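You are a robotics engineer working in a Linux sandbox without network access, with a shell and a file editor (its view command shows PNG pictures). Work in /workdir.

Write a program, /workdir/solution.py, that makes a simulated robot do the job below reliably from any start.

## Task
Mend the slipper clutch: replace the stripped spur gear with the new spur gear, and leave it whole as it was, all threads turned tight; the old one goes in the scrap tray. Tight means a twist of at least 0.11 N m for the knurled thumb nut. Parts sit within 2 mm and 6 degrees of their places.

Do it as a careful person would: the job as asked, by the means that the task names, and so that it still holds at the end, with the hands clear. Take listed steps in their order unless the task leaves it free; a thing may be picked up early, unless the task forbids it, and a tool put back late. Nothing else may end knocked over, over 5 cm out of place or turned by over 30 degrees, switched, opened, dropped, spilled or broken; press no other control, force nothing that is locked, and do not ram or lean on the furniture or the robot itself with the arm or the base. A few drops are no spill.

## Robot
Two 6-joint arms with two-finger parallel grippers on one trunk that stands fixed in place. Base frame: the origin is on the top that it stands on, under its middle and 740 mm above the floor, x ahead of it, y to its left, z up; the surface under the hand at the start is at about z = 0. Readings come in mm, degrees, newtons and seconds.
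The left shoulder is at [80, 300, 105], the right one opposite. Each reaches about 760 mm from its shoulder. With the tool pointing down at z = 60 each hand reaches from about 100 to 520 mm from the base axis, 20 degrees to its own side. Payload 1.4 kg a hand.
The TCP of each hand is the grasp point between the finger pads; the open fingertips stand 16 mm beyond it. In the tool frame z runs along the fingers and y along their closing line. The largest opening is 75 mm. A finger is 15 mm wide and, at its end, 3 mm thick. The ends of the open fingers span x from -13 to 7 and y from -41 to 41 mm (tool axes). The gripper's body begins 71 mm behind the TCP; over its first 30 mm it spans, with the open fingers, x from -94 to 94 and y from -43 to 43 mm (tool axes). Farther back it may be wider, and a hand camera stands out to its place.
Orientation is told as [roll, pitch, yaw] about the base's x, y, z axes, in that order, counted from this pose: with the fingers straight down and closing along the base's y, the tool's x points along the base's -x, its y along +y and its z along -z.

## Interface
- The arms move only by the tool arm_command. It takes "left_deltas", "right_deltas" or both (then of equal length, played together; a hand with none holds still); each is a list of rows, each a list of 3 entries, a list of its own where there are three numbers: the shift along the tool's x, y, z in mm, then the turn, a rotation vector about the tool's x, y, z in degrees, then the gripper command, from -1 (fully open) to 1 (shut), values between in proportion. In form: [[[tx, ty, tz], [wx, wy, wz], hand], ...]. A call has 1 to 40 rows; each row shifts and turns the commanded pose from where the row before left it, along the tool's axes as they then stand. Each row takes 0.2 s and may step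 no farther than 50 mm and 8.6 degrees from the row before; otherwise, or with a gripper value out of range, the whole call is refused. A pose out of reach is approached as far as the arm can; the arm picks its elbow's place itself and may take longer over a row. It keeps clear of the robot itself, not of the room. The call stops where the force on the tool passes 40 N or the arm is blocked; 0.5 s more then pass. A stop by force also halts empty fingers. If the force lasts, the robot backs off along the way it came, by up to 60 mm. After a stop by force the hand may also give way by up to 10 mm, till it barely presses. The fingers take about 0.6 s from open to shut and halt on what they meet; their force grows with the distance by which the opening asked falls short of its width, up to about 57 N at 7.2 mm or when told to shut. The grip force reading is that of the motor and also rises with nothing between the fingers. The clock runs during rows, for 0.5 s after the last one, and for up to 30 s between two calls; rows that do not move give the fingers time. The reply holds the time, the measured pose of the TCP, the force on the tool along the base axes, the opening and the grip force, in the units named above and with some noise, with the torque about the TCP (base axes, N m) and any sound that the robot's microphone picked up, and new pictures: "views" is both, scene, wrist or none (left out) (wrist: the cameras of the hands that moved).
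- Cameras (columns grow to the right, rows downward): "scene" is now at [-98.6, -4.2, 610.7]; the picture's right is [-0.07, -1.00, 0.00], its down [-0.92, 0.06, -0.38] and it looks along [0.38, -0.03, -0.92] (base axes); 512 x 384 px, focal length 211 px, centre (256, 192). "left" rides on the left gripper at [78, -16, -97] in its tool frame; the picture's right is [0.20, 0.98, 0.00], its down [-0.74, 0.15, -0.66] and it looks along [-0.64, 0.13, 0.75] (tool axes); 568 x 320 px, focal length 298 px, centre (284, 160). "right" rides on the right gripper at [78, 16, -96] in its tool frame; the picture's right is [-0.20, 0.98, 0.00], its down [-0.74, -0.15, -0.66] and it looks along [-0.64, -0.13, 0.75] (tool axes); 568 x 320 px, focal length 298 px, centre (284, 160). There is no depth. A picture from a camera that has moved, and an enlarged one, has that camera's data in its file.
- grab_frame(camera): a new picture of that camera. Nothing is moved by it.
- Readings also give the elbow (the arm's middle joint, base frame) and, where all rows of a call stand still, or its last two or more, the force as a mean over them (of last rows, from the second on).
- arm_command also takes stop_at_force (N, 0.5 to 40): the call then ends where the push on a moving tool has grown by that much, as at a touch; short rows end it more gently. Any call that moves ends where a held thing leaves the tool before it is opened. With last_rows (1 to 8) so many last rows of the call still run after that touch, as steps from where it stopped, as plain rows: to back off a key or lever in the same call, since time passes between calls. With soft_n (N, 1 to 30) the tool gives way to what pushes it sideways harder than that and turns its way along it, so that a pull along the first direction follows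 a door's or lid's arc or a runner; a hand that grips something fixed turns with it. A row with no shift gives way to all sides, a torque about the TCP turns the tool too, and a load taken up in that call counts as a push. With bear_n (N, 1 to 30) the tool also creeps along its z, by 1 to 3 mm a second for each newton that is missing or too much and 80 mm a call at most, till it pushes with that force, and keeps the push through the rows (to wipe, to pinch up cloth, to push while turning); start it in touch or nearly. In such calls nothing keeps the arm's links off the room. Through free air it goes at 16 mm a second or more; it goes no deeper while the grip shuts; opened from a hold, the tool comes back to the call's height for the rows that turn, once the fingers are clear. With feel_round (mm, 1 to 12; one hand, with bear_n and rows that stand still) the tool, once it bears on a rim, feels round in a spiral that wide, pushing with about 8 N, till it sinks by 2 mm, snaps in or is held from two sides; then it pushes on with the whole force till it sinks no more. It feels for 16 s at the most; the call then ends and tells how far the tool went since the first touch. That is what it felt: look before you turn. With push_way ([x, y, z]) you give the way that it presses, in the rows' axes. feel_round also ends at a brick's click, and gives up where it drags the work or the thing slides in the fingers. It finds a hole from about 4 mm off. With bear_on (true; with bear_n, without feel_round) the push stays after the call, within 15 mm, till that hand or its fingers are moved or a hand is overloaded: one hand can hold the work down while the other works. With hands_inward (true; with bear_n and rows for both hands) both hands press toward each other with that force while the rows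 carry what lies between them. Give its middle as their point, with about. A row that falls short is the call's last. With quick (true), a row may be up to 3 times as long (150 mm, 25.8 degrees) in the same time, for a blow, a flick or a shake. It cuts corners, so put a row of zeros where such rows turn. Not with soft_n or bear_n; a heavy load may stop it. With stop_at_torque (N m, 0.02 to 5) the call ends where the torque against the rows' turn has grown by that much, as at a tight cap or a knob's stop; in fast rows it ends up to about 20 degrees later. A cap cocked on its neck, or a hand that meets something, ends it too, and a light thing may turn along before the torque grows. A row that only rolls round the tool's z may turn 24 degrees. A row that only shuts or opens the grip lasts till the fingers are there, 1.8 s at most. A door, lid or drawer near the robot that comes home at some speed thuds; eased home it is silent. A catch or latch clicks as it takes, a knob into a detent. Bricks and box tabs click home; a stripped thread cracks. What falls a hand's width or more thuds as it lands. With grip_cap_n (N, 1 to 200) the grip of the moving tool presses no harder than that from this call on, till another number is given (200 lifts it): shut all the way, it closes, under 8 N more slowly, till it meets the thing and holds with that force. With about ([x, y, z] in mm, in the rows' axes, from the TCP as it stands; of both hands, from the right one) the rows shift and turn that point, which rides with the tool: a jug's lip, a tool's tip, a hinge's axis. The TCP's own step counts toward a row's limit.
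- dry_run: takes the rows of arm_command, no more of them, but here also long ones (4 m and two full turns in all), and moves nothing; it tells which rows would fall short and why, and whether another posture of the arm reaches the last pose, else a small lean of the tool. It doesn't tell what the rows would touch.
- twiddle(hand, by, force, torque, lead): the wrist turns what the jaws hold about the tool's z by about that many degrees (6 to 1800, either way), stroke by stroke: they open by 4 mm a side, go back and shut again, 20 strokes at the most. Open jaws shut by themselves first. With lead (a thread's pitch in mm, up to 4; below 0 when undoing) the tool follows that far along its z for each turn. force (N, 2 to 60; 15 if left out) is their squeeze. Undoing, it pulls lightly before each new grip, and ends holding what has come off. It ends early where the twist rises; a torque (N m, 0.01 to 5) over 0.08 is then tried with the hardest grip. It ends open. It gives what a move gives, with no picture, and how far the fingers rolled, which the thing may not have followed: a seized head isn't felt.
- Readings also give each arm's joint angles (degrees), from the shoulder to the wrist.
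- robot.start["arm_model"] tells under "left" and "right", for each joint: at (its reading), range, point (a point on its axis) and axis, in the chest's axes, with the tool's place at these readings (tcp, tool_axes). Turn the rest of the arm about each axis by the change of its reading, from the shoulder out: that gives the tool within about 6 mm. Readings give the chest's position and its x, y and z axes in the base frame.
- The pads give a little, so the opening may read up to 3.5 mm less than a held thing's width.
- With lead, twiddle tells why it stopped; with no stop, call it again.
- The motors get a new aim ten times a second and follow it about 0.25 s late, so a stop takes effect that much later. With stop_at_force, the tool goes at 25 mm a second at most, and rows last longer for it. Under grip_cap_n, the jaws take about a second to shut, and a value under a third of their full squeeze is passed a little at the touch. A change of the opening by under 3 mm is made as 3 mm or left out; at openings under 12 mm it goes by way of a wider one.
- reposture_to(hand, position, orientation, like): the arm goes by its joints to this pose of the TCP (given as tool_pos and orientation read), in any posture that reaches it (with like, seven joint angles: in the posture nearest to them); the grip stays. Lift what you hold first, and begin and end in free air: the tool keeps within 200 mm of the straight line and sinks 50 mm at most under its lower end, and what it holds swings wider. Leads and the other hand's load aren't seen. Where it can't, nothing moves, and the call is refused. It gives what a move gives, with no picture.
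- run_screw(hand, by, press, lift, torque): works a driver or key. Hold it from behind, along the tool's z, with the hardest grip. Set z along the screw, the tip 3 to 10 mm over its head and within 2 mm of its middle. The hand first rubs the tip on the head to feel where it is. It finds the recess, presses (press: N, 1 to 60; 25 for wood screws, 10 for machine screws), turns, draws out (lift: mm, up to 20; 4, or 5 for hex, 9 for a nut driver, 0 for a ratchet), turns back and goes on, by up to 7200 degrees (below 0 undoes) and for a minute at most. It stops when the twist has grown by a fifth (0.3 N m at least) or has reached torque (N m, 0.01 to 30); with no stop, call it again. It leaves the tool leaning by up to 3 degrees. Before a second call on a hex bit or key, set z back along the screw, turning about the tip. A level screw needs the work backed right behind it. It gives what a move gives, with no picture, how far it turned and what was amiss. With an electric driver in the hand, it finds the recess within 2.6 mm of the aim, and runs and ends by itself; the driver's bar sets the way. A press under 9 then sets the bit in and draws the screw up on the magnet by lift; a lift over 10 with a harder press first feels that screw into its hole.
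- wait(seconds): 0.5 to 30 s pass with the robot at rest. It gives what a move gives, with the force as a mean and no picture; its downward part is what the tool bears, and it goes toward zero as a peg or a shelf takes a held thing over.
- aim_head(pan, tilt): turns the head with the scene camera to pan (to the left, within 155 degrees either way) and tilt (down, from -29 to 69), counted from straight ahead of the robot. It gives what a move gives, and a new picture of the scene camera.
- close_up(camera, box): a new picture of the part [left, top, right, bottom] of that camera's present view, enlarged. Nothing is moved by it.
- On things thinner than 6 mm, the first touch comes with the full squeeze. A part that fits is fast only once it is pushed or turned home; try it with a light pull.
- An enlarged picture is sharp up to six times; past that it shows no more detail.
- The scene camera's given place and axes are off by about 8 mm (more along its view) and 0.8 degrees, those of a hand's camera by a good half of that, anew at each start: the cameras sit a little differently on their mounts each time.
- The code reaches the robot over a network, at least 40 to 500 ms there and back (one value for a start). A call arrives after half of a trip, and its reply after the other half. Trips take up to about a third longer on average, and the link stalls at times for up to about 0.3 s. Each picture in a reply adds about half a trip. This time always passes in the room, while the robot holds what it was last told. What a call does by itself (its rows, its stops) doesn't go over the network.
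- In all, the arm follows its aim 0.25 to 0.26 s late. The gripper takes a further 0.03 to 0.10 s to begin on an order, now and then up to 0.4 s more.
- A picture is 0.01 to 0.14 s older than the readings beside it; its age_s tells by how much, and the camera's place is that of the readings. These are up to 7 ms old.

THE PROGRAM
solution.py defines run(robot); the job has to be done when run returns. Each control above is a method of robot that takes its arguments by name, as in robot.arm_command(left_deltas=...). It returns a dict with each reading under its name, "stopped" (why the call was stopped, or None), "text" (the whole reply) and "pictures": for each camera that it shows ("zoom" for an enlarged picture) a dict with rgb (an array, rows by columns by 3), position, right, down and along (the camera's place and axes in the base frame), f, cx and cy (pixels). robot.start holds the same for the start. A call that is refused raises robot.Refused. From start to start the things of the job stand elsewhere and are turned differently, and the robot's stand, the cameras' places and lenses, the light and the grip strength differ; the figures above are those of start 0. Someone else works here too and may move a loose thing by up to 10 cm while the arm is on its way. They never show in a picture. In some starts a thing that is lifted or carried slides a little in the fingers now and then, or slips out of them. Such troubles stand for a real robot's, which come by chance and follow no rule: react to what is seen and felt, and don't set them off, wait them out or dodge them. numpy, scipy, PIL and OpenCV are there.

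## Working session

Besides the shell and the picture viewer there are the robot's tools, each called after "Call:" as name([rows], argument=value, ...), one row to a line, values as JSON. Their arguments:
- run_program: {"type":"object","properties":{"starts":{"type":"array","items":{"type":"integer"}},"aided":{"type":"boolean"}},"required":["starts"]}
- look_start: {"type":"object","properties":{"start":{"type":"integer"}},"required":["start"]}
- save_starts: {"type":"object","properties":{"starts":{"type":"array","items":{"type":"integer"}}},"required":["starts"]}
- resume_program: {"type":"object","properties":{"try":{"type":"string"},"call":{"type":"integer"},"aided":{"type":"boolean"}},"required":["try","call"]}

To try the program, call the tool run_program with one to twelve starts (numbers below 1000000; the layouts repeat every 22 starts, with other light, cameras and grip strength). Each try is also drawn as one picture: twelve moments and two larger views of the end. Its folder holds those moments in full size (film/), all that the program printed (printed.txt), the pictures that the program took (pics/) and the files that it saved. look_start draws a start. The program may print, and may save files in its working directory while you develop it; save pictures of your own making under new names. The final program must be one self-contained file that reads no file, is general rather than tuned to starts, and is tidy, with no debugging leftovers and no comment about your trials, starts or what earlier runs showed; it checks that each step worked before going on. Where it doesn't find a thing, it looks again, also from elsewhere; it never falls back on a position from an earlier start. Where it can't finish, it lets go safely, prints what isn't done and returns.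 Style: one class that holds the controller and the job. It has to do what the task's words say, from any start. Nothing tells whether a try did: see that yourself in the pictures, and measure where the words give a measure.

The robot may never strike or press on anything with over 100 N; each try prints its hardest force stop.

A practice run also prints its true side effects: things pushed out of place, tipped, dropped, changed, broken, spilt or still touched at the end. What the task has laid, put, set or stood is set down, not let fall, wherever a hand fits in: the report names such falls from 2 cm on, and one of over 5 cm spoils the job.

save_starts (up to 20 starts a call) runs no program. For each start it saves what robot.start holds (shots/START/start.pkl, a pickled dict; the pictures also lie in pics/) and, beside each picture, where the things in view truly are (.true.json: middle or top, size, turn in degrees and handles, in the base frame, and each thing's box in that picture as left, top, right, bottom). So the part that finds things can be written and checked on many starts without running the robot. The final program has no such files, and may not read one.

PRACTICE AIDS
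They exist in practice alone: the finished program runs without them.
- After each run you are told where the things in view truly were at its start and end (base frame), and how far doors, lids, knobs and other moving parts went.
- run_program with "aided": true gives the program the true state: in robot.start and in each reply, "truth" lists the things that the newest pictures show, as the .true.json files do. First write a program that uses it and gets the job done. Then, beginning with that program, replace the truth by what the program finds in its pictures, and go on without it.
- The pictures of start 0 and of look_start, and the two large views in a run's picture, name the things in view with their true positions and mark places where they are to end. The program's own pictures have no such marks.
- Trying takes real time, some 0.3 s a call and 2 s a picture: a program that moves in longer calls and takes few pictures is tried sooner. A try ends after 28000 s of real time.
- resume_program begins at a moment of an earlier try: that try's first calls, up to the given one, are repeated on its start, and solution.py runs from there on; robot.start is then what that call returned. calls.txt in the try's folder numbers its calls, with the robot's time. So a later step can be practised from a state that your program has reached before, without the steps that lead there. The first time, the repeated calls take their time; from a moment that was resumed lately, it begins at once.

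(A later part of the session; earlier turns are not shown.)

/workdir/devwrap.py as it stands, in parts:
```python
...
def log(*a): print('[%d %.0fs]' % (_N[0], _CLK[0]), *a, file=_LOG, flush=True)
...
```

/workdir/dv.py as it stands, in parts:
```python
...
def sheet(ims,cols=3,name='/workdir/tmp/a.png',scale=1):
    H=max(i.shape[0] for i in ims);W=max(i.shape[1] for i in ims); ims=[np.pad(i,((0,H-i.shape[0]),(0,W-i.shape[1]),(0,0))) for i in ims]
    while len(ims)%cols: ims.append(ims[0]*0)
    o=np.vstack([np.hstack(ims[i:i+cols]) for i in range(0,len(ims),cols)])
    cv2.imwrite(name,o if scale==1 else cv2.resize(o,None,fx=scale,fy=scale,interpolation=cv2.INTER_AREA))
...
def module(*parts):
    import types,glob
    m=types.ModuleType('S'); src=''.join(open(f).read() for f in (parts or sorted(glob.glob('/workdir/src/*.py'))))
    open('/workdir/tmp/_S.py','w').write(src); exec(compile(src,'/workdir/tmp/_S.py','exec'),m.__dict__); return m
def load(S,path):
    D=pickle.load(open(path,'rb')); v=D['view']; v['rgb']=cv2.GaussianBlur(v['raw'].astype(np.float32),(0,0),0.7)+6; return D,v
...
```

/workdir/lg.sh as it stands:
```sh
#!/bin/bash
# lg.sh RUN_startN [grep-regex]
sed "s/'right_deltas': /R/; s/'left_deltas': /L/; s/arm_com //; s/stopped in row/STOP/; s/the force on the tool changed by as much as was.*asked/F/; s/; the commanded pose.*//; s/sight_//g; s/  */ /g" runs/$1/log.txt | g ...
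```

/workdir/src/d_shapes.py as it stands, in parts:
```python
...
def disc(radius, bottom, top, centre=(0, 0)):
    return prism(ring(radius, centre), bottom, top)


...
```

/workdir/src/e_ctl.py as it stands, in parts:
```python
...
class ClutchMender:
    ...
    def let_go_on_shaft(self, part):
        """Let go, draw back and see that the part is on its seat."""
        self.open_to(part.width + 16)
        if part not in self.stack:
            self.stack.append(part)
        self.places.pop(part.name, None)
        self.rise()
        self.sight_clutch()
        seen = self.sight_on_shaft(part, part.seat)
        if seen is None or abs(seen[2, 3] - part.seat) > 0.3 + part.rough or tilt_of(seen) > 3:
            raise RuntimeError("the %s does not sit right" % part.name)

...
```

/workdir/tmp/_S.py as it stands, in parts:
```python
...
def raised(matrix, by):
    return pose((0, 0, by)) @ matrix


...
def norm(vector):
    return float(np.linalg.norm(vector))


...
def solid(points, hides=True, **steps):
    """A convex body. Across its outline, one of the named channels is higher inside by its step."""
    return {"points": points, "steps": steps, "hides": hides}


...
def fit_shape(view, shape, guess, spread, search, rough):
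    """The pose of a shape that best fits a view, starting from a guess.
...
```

View /workdir/tmp/a.png

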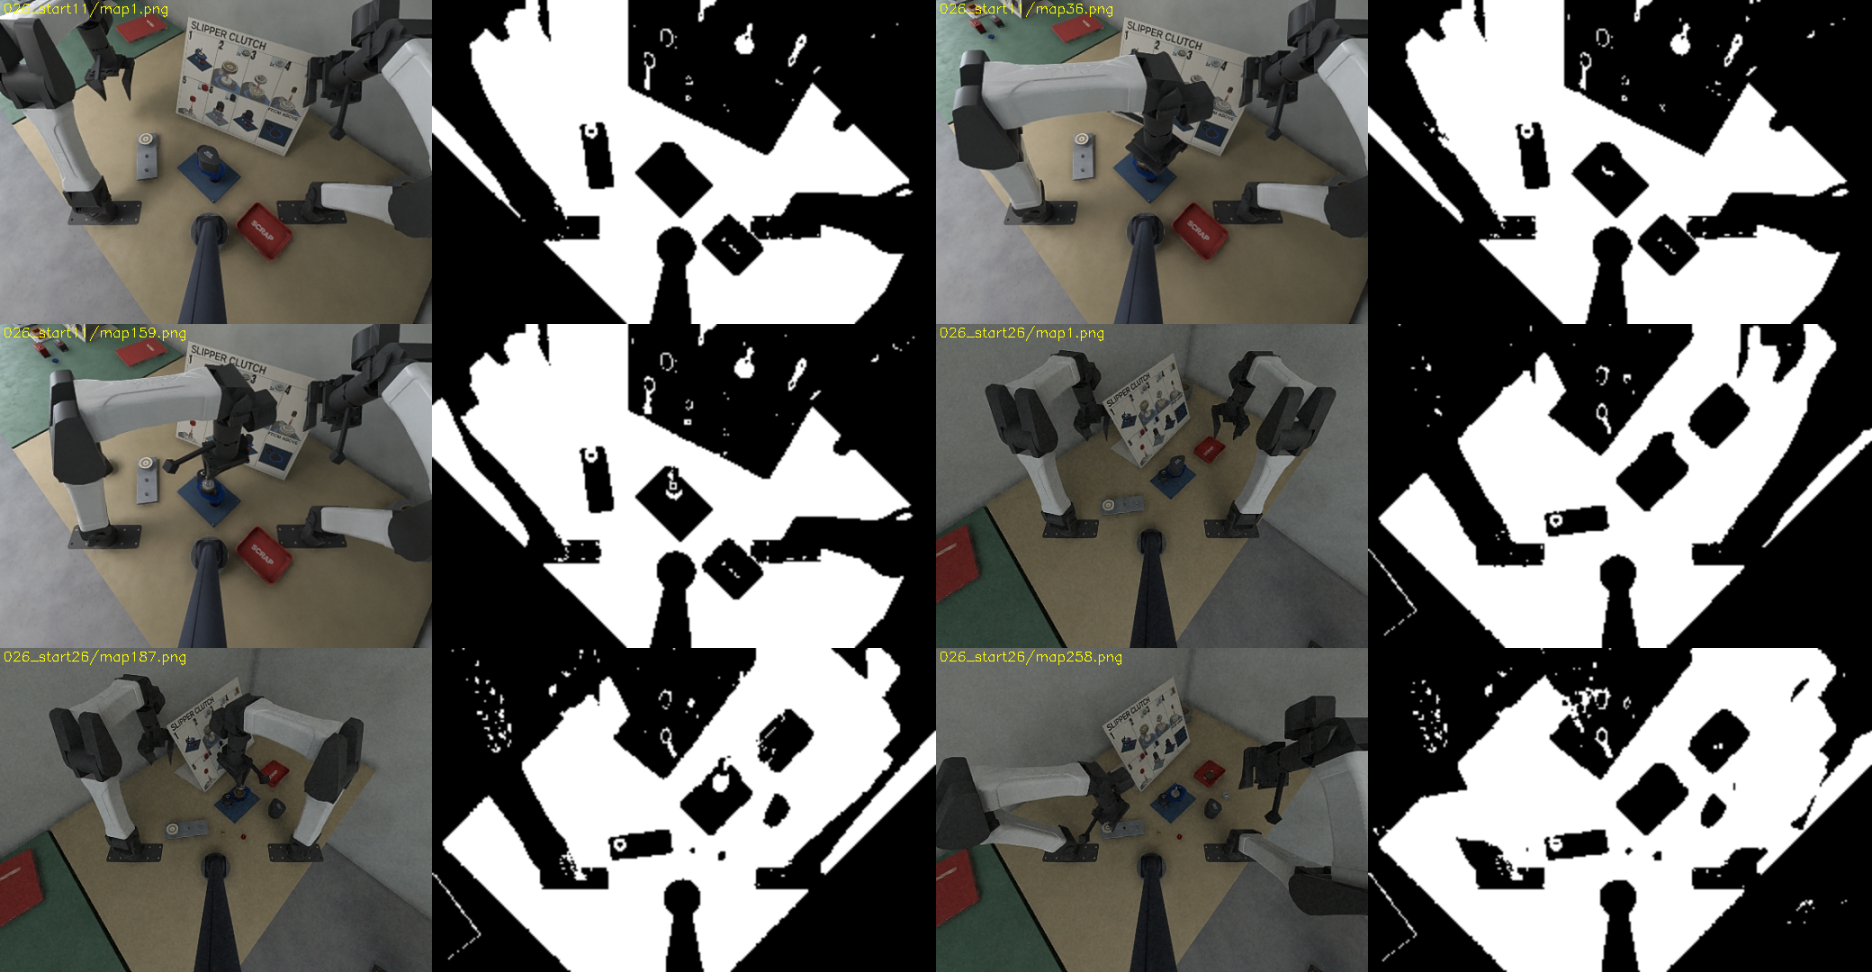

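```bash
cd /workdir && W=200 ./lg.sh 026_start11 '<<< seek|<<< work_with|TRUTH' | head -12;  W=200 ./lg.sh 026_start11 '^\[(159|16[0-9]) '; for d in runs/02[56]_start*; do echo -n "$d "; python3 - $d <<'E'
import sys,re,numpy as np
t=open(sys.argv[1]+'/log.txt').read()
a=re.search(r'<<< seek \[([^\]]*)\]',t); b=re.search(r'<<< work_with .*array\(\[([^\]]*)\]\)\)',t)
a=np.array(a.group(1).split(),float); b=np.array(b.group(1).split(','),float); print(a[[0,1,2,5]],(b-a)[[0,1,5]].round(1))
E
done
```

```text
[3 1s] <<< seek [ 198.98 24.07 0.01 -0. -0. -134.62]
[6 19s] <<< seek [ 12.61 -133.67 0.01 0. 0. 45.41]
[9 23s] <<< seek [310.35 240.99 24.35 0. 0. 0. ]
[24 44s] <<< work_with (array([-0.21, 0.28, 0.74, 3.38, -1.03, 1.27]), array([ 0.1 , -1.34, -1.6 , 0.01, 0.12, -0.1 ]), array([ 172.74, 2.85, -0. , 0. , -0. , -134.67]))
[42 73s] TRUTH gear cover ([182.0, -2.0, 92.0], -135.0, 0) -> ([296.0, 359.0, 29.0], 14.0, 0)
[43 75s] <<< work_with (array([-0.29, 0.51, 0.52, 3.42, -1.05, 1.43]), array([ 0.11, -1.35, -1.59, 0.01, 0.11, -0.1 ]), array([ 173.45, 2.22, 0. , -0.02, 0.01, -134.39]))
[84 171s] TRUTH knurled thumb nut ([187.0, 4.0, 111.0], -135.0, 0) -> ([187.0, 4.0, 113.0], -55.0, 0)
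[124 272s] TRUTH knurled thumb nut ([187.0, 4.0, 113.0], -55.0, 0) -> ([187.0, 4.0, 115.0], -140.0, 0)
[145 322s] TRUTH knurled thumb nut ([187.0, 4.0, 115.0], -140.0, 0) -> ([317.0, 135.0, 5.0], -166.0, 0)
[146 323s] <<< work_with (array([-0.36, 0.33, 0.75, 3.46, -1.06, 1.33]), array([ 0.02, -1.3 , -1.57, 0.03, 0.15, -0.1 ]), array([ 173.03, 3.07, 0. , -0.03, 0.01, -134.45]))
[167 353s] <<< work_with (array([-0.4 , 0.37, 0.7 , 3.47, -1.06, 1.32]), array([ 0.02, -1.3 , -1.56, 0.03, 0.15, -0.1 ]), array([ 173.17, 2.96, 0. , -0.04, 0.01, -134.44]))
[177 365s] <<< work_with (array([-0.4 , 0.37, 0.7 , 3.47, -1.06, 1.32]), array([ 0.02, -1.3 , -1.56, 0.03, 0.15, -0.1 ]), array([ 173.17, 2.96, 0. , -0.04, 0.01, -134.44]))
[159 342s] aim_hea {'pan': 0, 'tilt': 62} [180.9, -13.1, 140.7] [1.0, -4.9, -71.1] F [-1.1, 0.9, -0.9] T [-0.01, 0.02, 0.0] w 11.3 37.6 
[159 342s] <<< map_table True
[160 342s] dry_run {L18} ['every row is in reach']
[161 346s] {L13} [161.5, 139.5, 46.0] [1.8, -4.5, -59.9] F [0.2, -0.2, 0.8] T [0.01, 0.01, -0.01] w 11.3 36.9 
[162 346s] f028 held<lay_aside share 0.91 moved [ 0.07 -0.03 0.04 0.09 0.1 -0. ] at [ 0.1 0. 18.3 65.2]
[162 346s] f029 held<lay_aside share 0.91 moved [ 0.03 -0.29 0.37 1.03 0.08 0. ] at [ 0.3 0. 18. 65.2]
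[163 347s] {L1} [161.5, 139.8, 31.4] [1.8, -4.4, -59.9] F [0.0, 0.2, 0.7] T [0.01, 0.0, 0.02] w 11.3 37.6 
[164 349s] {L7, 'stop_at_force': 5} [161.4, 139.6, 29.4] [1.8, -4.4, -60.0] F [0.2, 0.6, 1.9] T [0.03, -0.01, -0.02] w 11.3 37.6 STOP 3 (left hand): F
[165 350s] {L6, 'stop_at_force': 9} [161.7, 140.1, 29.3] [1.8, -4.3, -59.9] F [-1.1, 1.1, 0.8] T [-0.01, 0.04, -0.01] w 11.3 37.4 STOP 3 (left hand): F
[166 351s] {L6, 'stop_at_force': 14} [161.9, 140.0, 29.3] [1.8, -4.3, -59.8] F [0.2, -1.4, 1.5] T [0.04, 0.04, 0.01] w 11.3 37.3 STOP 3 (left hand): F
[167 353s] {L6, 'stop_at_force': 14} [161.6, 139.9, 29.2] [1.7, -4.3, -59.8] F [0.2, -1.6, 3.7] T [0.02, 0.0, -0.02] w 11.3 37.5 STOP 3 (left hand): F
[167 353s] !!! lay_aside the spring found no footing
[167 353s] >>> work_with left
[167 353s] <<< work_with (array([-0.4 , 0.37, 0.7 , 3.47, -1.06, 1.32]), array([ 0.02, -1.3 , -1.56, 0.03, 0.15, -0.1 ]), array([ 173.17, 2.96, 0. , -0.04, 0.01, -134.44]))
[167 353s] >>> lay_aside spring
[167 353s] >>> map_table
[168 354s] aim_hea {'pan': 0, 'tilt': 62} [161.6, 139.8, 29.2] [1.7, -4.3, -59.8] F [0.7, -1.2, 3.2] T [-0.01, 0.07, 0.01] w 11.3 37.5 
[168 354s] <<< map_table True
[169 354s] dry_run {L15} []
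runs/025_start0 [ 173.97   11.27   -0.   -134.88] [-2.1 -3.4 -0.5]
runs/025_start1 [ 310.94 -130.8    -0.    -44.25] [-3.9 -6.  -1.1]
runs/025_start12 [ 320.66 -194.16    0.    -45.39] [ 3.2 -5.8  0.8]
runs/025_start16 [ 179.12  -18.35    0.   -134.22] [28.5 13.4 -4.1]
runs/025_start17 [ 3.5212e+02 -1.6756e+02  1.0000e-02 -4.4860e+01] [-6.7 -0.7  0.4]
runs/025_start18 [ 178.11    3.24    0.   -134.39] [11.5 -2.5 -2.1]
runs/025_start19 [ 2.8898e+02 -1.7984e+02  1.0000e-02 -4.5270e+01] [ 9.3 10.   0.2]
runs/025_start2 [ 3.2074e+02 -1.8440e+02 -1.0000e-02 -4.4700e+01] [ -8.4 -11.5  -0.6]
runs/025_start20 [ 3.4150e+02 -1.5624e+02 -1.0000e-02 -4.5410e+01] [ -8.8 -16.4  -0.6]
runs/025_start21 [ 195.87    3.71    0.   -134.02] [-4.3  3.6 -1.5]
runs/025_start5 [ 181.11    7.59   -0.   -135.65] [ 2.  -4.8 -0.6]
runs/025_start8 [ 3.3891e+02 -1.6033e+02 -1.0000e-02  1.3567e+02] [ 6.1 -1.1  1. ]
runs/026_start11 [ 1.9898e+02  2.4070e+01  1.0000e-02 -1.3462e+02] [-26.2 -21.2  -0. ]
runs/026_start16 [ 179.23  -18.3     0.   -134.27] [15.6 14.2 -4.1]
runs/026_start18 [ 178.05    3.21    0.   -134.4 ] [13.4 -2.  -1.3]
runs/026_start21 [ 195.86    3.88    0.   -133.97] [-6.5  2.7 -1.7]
runs/026_start26 [ 2.759e+02 -9.203e+01 -1.000e-02 -4.485e+01] [ 4.9 -1.3  1.2]
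runs/026_start28 [ 280.62 -153.84    0.    -44.84] [ 0.6 -9.6 -0.3]
runs/026_start29 [ 3.5668e+02 -1.7791e+02 -1.0000e-02 -4.5200e+01] [-8.3  2.4 -1.1]
runs/026_start31 [ 355.76 -172.87    0.    -45.13] [3.5 2.2 0.3]
runs/026_start35 [ 311.57 -214.37   -0.    -45.96] [ 0.4  5.7 -0.1]
runs/026_start36 [ 3.2474e+02 -1.6767e+02 -1.0000e-02 -4.5830e+01] [22.6 -3.9  1.4]
runs/026_start5 [ 181.03    7.52   -0.   -135.7 ] [ 3.6 -2.6 -0.1]
runs/026_start8 [ 338.81 -160.25    0.    -44.32] [ 7.6  1.9 -0.5]
```

```bash
cd /workdir && cat > t22.py <<'E'
import dv, glob, pickle, numpy as np, collections
m=dv.module(); globals().update({k:v for k,v in vars(m).items() if not k.startswith('__')})
np.set_printoptions(precision=2,suppress=True,linewidth=200)
def plate(**st): return [solid(disc(17, 0, 3)), solid(disc(17.12, 3.1, 3.2), **st), solid(disc(8.4, 5, 12))]
V={'old':plate(blue=0.1,grey=0.15),'l12':plate(blue=0.1,grey=0.15,light=-0.12),'l2':plate(blue=0.1,grey=0.15,light=-0.2),'l08':plate(blue=0.1,grey=0.15,light=-0.08)}
res=collections.defaultdict(list)
for d in sorted(glob.glob('runs/026_start*')):
  stop=False
  for f in sorted(glob.glob(d+'/f0[0-9][0-9].pkl')):
    D=pickle.load(open(f,'rb')); sh=D['shape']
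    isplate=len(sh)==3 and 'grey' in sh[1]['steps']; isnew=len(sh)==3 and sh[1]['steps'].get('blue',0)<0
    who=D['who'].split('<')[0]
    if isnew and who=='sight_on_shaft':
        D,v=dv.load(m,f)
        for n,s in V.items():
            e=raised(D['guess'],8); p,share,_=fit_shape(v,s,e,D['spread'],6,2); res['absent',n].append((share,(p-e)[2,3]))
    if not isplate or who in('seek',): continue
    D,v=dv.load(m,f)
    for n,s in V.items():
        p,share,_=fit_shape(v,s,D['guess'],D['spread'],D['search'],D['rough'])
        res[who,n].append((share,(p-D['guess'])[2,3] if who=='sight_on_shaft' else norm((p-D['place'])[:3,3])))
    if who=='sight_on_shaft': break
for k,v in sorted(res.items()): v=np.array(v); print(k,len(v),'\n  share',v[:24,0],'\n  d',v[:24,1])
E
python3 t22.py
```

```text
('absent', 'l08') 8 
  share [0.87 0.83 0.76 0.77 0.76 0.8  0.79 0.75] 
  d [-2.24 -2.5  -2.32 -1.62 -2.69 -2.72 -1.66 -1.98]
('absent', 'l12') 8 
  share [0.87 0.82 0.76 0.77 0.75 0.74 0.79 0.74] 
  d [-2.24 -2.33 -2.32 -1.62 -2.7  -2.61 -1.66 -1.98]
('absent', 'l2') 8 
  share [0.79 0.81 0.75 0.76 0.76 0.73 0.77 0.73] 
  d [-2.25 -2.41 -2.36 -1.66 -2.75 -2.67 -1.68 -1.98]
('absent', 'old') 8 
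  share [0.13 0.14 0.15 0.14 0.17 0.19 0.22 0.11] 
  d [12.65 14.01 15.48 15.94 14.76 17.9  18.06 15.33]
('home_in', 'l08') 11 
  share [0.95 0.96 0.96 1.   0.87 1.   0.88 1.   0.97 0.13 0.88] 
  d [1.58 1.   0.94 0.   2.69 0.   0.18 0.   0.07 8.54 0.42]
('home_in', 'l12') 11 
  share [0.89 0.95 0.96 1.   1.   1.   0.9  1.   0.98 0.02 0.88] 
  d [ 0.97  1.    0.94  0.    0.    0.    0.19  0.    0.   33.24  0.42]
('home_in', 'l2') 11 
  share [1.   0.98 0.96 1.   1.   1.   0.93 1.   0.98 0.11 0.96] 
  d [0.03 0.   0.52 0.   0.   0.   0.   0.   0.   3.21 0.01]
('home_in', 'old') 11 
  share [1.   0.98 1.   1.   1.   1.   0.97 1.   0.98 0.07 0.96] 
  d [0. 0. 0. 0. 0. 0. 0. 0. 0. 0. 0.]
('pick_up', 'l08') 10 
  share [0.97 0.97 0.94 0.99 0.96 0.97 0.99 0.87 1.   0.9 ] 
  d [0.52 1.   1.   0.66 0.84 0.89 0.96 0.88 0.78 1.16]
('pick_up', 'l12') 10 
  share [0.97 0.97 0.94 0.99 0.97 0.96 0.99 1.   1.   0.89] 
  d [0.52 1.   1.   0.66 0.84 0.87 0.96 0.   0.79 0.01]
('pick_up', 'l2') 10 
  share [0.96 0.94 0.9  0.85 0.98 0.96 0.98 1.   0.94 0.85] 
  d [0.51 0.12 0.08 0.08 0.   0.   0.96 0.   0.   0.  ]
('pick_up', 'old') 10 
  share [0.85 0.95 0.89 0.96 0.98 0.96 0.77 1.   0.94 0.85] 
  d [0. 0. 0. 0. 0. 0. 0. 0. 0. 0.]
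('sight_held', 'l08') 80 
  share [1.   1.   0.95 0.95 0.85 0.92 0.91 0.92 0.85 0.92 0.99 0.99 1.   1.   0.92 0.92 0.87 0.85 1.   1.   0.98 0.98 0.89 0.9 ] 
  d [0.78 3.33 0.54 2.08 0.67 2.96 0.52 2.06 0.49 2.19 0.78 2.95 0.32 0.65 0.34 1.46 0.41 1.31 0.74 2.14 0.73 3.99 0.51 2.17]
('sight_held', 'l12') 80 
  share [1.   1.   0.93 0.93 0.92 0.92 0.93 0.94 0.94 0.91 0.99 0.99 1.   1.   0.93 0.92 0.87 0.87 1.   1.   0.94 0.94 0.91 0.91] 
  d [0.78 3.32 0.51 2.04 0.69 2.89 0.52 2.07 0.53 2.15 0.77 2.95 0.32 0.65 0.36 1.55 0.35 1.19 0.74 2.14 0.72 3.97 0.   0.01]
('sight_held', 'l2') 80 
  share [1.   1.   0.96 0.89 0.94 0.94 0.92 0.92 0.92 0.89 0.99 0.99 1.   1.   0.9  0.91 0.88 0.88 0.99 0.99 0.97 0.96 0.91 0.91] 
  d [0.78 3.32 0.07 0.38 0.27 0.98 0.03 2.05 0.52 2.12 0.77 2.94 0.32 0.64 0.34 1.47 0.32 1.11 0.74 2.13 0.52 3.04 0.   0.  ]
('sight_held', 'old') 80 
  share [0.58 0.83 0.91 0.97 0.89 0.89 0.92 0.96 0.99 0.99 0.71 0.72 0.75 0.74 0.9  0.91 0.9  0.89 0.8  0.79 0.55 0.64 0.92 0.92] 
  d [0. 0. 0. 0. 0. 0. 0. 0. 0. 0. 0. 0. 0. 0. 0. 0. 0. 0. 0. 0. 0. 0. 0. 0.]
('sight_on_shaft', 'l08') 8 
  share [0.79 0.93 0.91 0.88 0.92 0.88 0.94 0.82] 
  d [1.44 1.15 0.98 0.92 1.3  0.93 0.55 0.71]
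('sight_on_shaft', 'l12') 8 
  share [0.74 0.91 0.89 0.88 0.85 0.87 0.94 0.75] 
  d [1.33 1.16 0.97 0.92 1.33 0.94 0.56 0.7 ]
('sight_on_shaft', 'l2') 8 
  share [0.68 0.84 0.78 0.81 0.72 0.77 0.87 0.66] 
  d [1.38 1.17 1.   0.91 1.28 0.94 0.55 0.75]
('sight_on_shaft', 'old') 8 
  share [0.12 0.11 0.14 0.16 0.17 0.17 0.16 0.17] 
  d [4.73 5.2  5.54 8.53 6.91 8.66 8.99 8.52]
```

```bash
cd /workdir && python3 - <<'E'
import cv2,dv,re
ims=[]
for s in (8,16,18,28,29,31,35,36):
    t=open(f'runs/026_start{s}/log.txt').read(); t=t[t.index('does not sit right'):]
    ms=re.findall(r'(f\d+) (seek<\w+) share ([\d.]+) moved .* at \[([^\]]*)\]\n\[[^\]]*\] <<< seek \[',t)
    seen=[]
    for f,w,sh,at in ms:
        key=tuple(round(float(x)/30) for x in at.split()[:2])
        if key in seen: continue
        seen.append(key); print(s,f,w,sh,at)
        if len(seen)<=2: ims.append(cv2.resize(cv2.imread(f'runs/026_start{s}/{f}.jpg'),(400,260)))
dv.sheet(ims[:12],4)
E
```

```text
8 f100 seek<seek_in_scene 0.67 593.1 179.3   1.6  -0. 
8 f110 seek<seek_in_scene 0.76 757.6 134.3   1.1   0. 
8 f130 seek<seek_in_scene 0.59 759.1 139.1  -0.1   0. 
8 f167 seek<seek_in_scene 0.76 765.6 135.2  -4.6  -0. 
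16 f106 seek<seek_in_scene 0.56 165.  -39.1   1.9  -0. 
16 f116 seek<seek_in_scene 0.56 164.2 -38.7   4.8   0. 
16 f138 seek<seek_in_scene 0.72    1.9 -182.1    3.6   -0. 
16 f141 seek<seek_again 0.65   45.6 -128.5    6.     0. 
16 f146 seek<seek_again 0.59   44.5 -130.6    4.5   -0. 
16 f155 seek<seek_again 0.57   41.9 -136.3    4.1   -0. 
16 f167 seek<seek_again 0.70   45.4 -142.     6.1    0. 
16 f196 seek<seek_again 0.73   34.7 -165.1    1.5   -0. 
18 f100 seek<seek_in_scene 0.60 347.1 -50.5   0.4  -0. 
18 f119 seek<seek_in_scene 0.85    4.1 -161.8    4.    -0. 
18 f149 seek<seek_in_scene 0.77    6.1 -171.1    7.5    0. 
18 f283 seek<seek_in_scene 0.60 154.4  -8.6   4.2   0. 
28 f090 seek<seek_in_scene 0.56 544.  193.6  -0.3   0. 
28 f098 seek<seek_in_scene 0.88 779.5 228.8   0.1  -0. 
28 f108 seek<seek_in_scene 0.71 764.5 229.9   9.5   0. 
28 f122 seek<seek_in_scene 0.65 745.1 224.5  23.5   0. 
29 f088 seek<seek_in_scene 0.89  523.  -356.9   -1.3   -0. 
31 f090 seek<seek_in_scene 0.71  674.9 -153.8    1.    -0. 
31 f114 seek<seek_again 0.56 682.8  -5.6   3.4   0. 
31 f124 seek<seek_in_scene 0.71 740.3 217.3   4.5  -0. 
31 f173 seek<seek_again 0.56 671.8 -10.5   9.7  -0. 
31 f183 seek<seek_in_scene 0.61 726.3 217.    8.9  -0. 
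31 f190 seek<seek_in_scene 0.59 730.3 -16.8  12.5   0. 
31 f191 seek<seek_again 0.69 780.9 -72.   12.7  -0. 
31 f247 seek<seek_again 0.58 658.1 -19.9  17.8   0. 
31 f292 seek<seek_in_scene 0.71  643.5 -148.1   26.9   -0. 
31 f337 seek<seek_again 0.56 624.6 -38.   35.2  -0. 
31 f389 seek<seek_again 0.59 608.9 -46.8  44.   -0. 
35 f087 seek<seek_in_scene 1.00  459.5 -406.2    2.1   -0. 
35 f098 seek<seek_in_scene 0.58  330.  -230.2    3.     0. 
35 f122 seek<seek_in_scene 0.56 687.2  55.6   8.8   0. 
35 f143 seek<seek_in_scene 0.59  736.7 -116.8    7.7    0. 
35 f167 seek<seek_in_scene 0.56  400.3 -241.8   10.1    0. 
35 f230 seek<seek_in_scene 0.65 675.8  37.8  17.9   0. 
35 f263 seek<seek_in_scene 0.59 673.9  37.7  19.6   0. 
35 f264 seek<seek_in_scene 0.56 673.2  54.6  20.6   0. 
35 f343 seek<seek_in_scene 0.59 633.6 -29.3  21.4   0. 
35 f351 seek<seek_again 0.61  663.1 -130.7   21.     0. 
35 f401 seek<seek_again 0.56 522.8 -63.3  26.5  -0. 
35 f411 seek<seek_in_scene 0.67 706.7  97.3  25.4  -0. 
36 f087 seek<seek_in_scene 1.00  477.8 -344.9   -1.1    0. 
36 f096 seek<seek_in_scene 1.00  475.7 -345.6   -0.7    0. 
```

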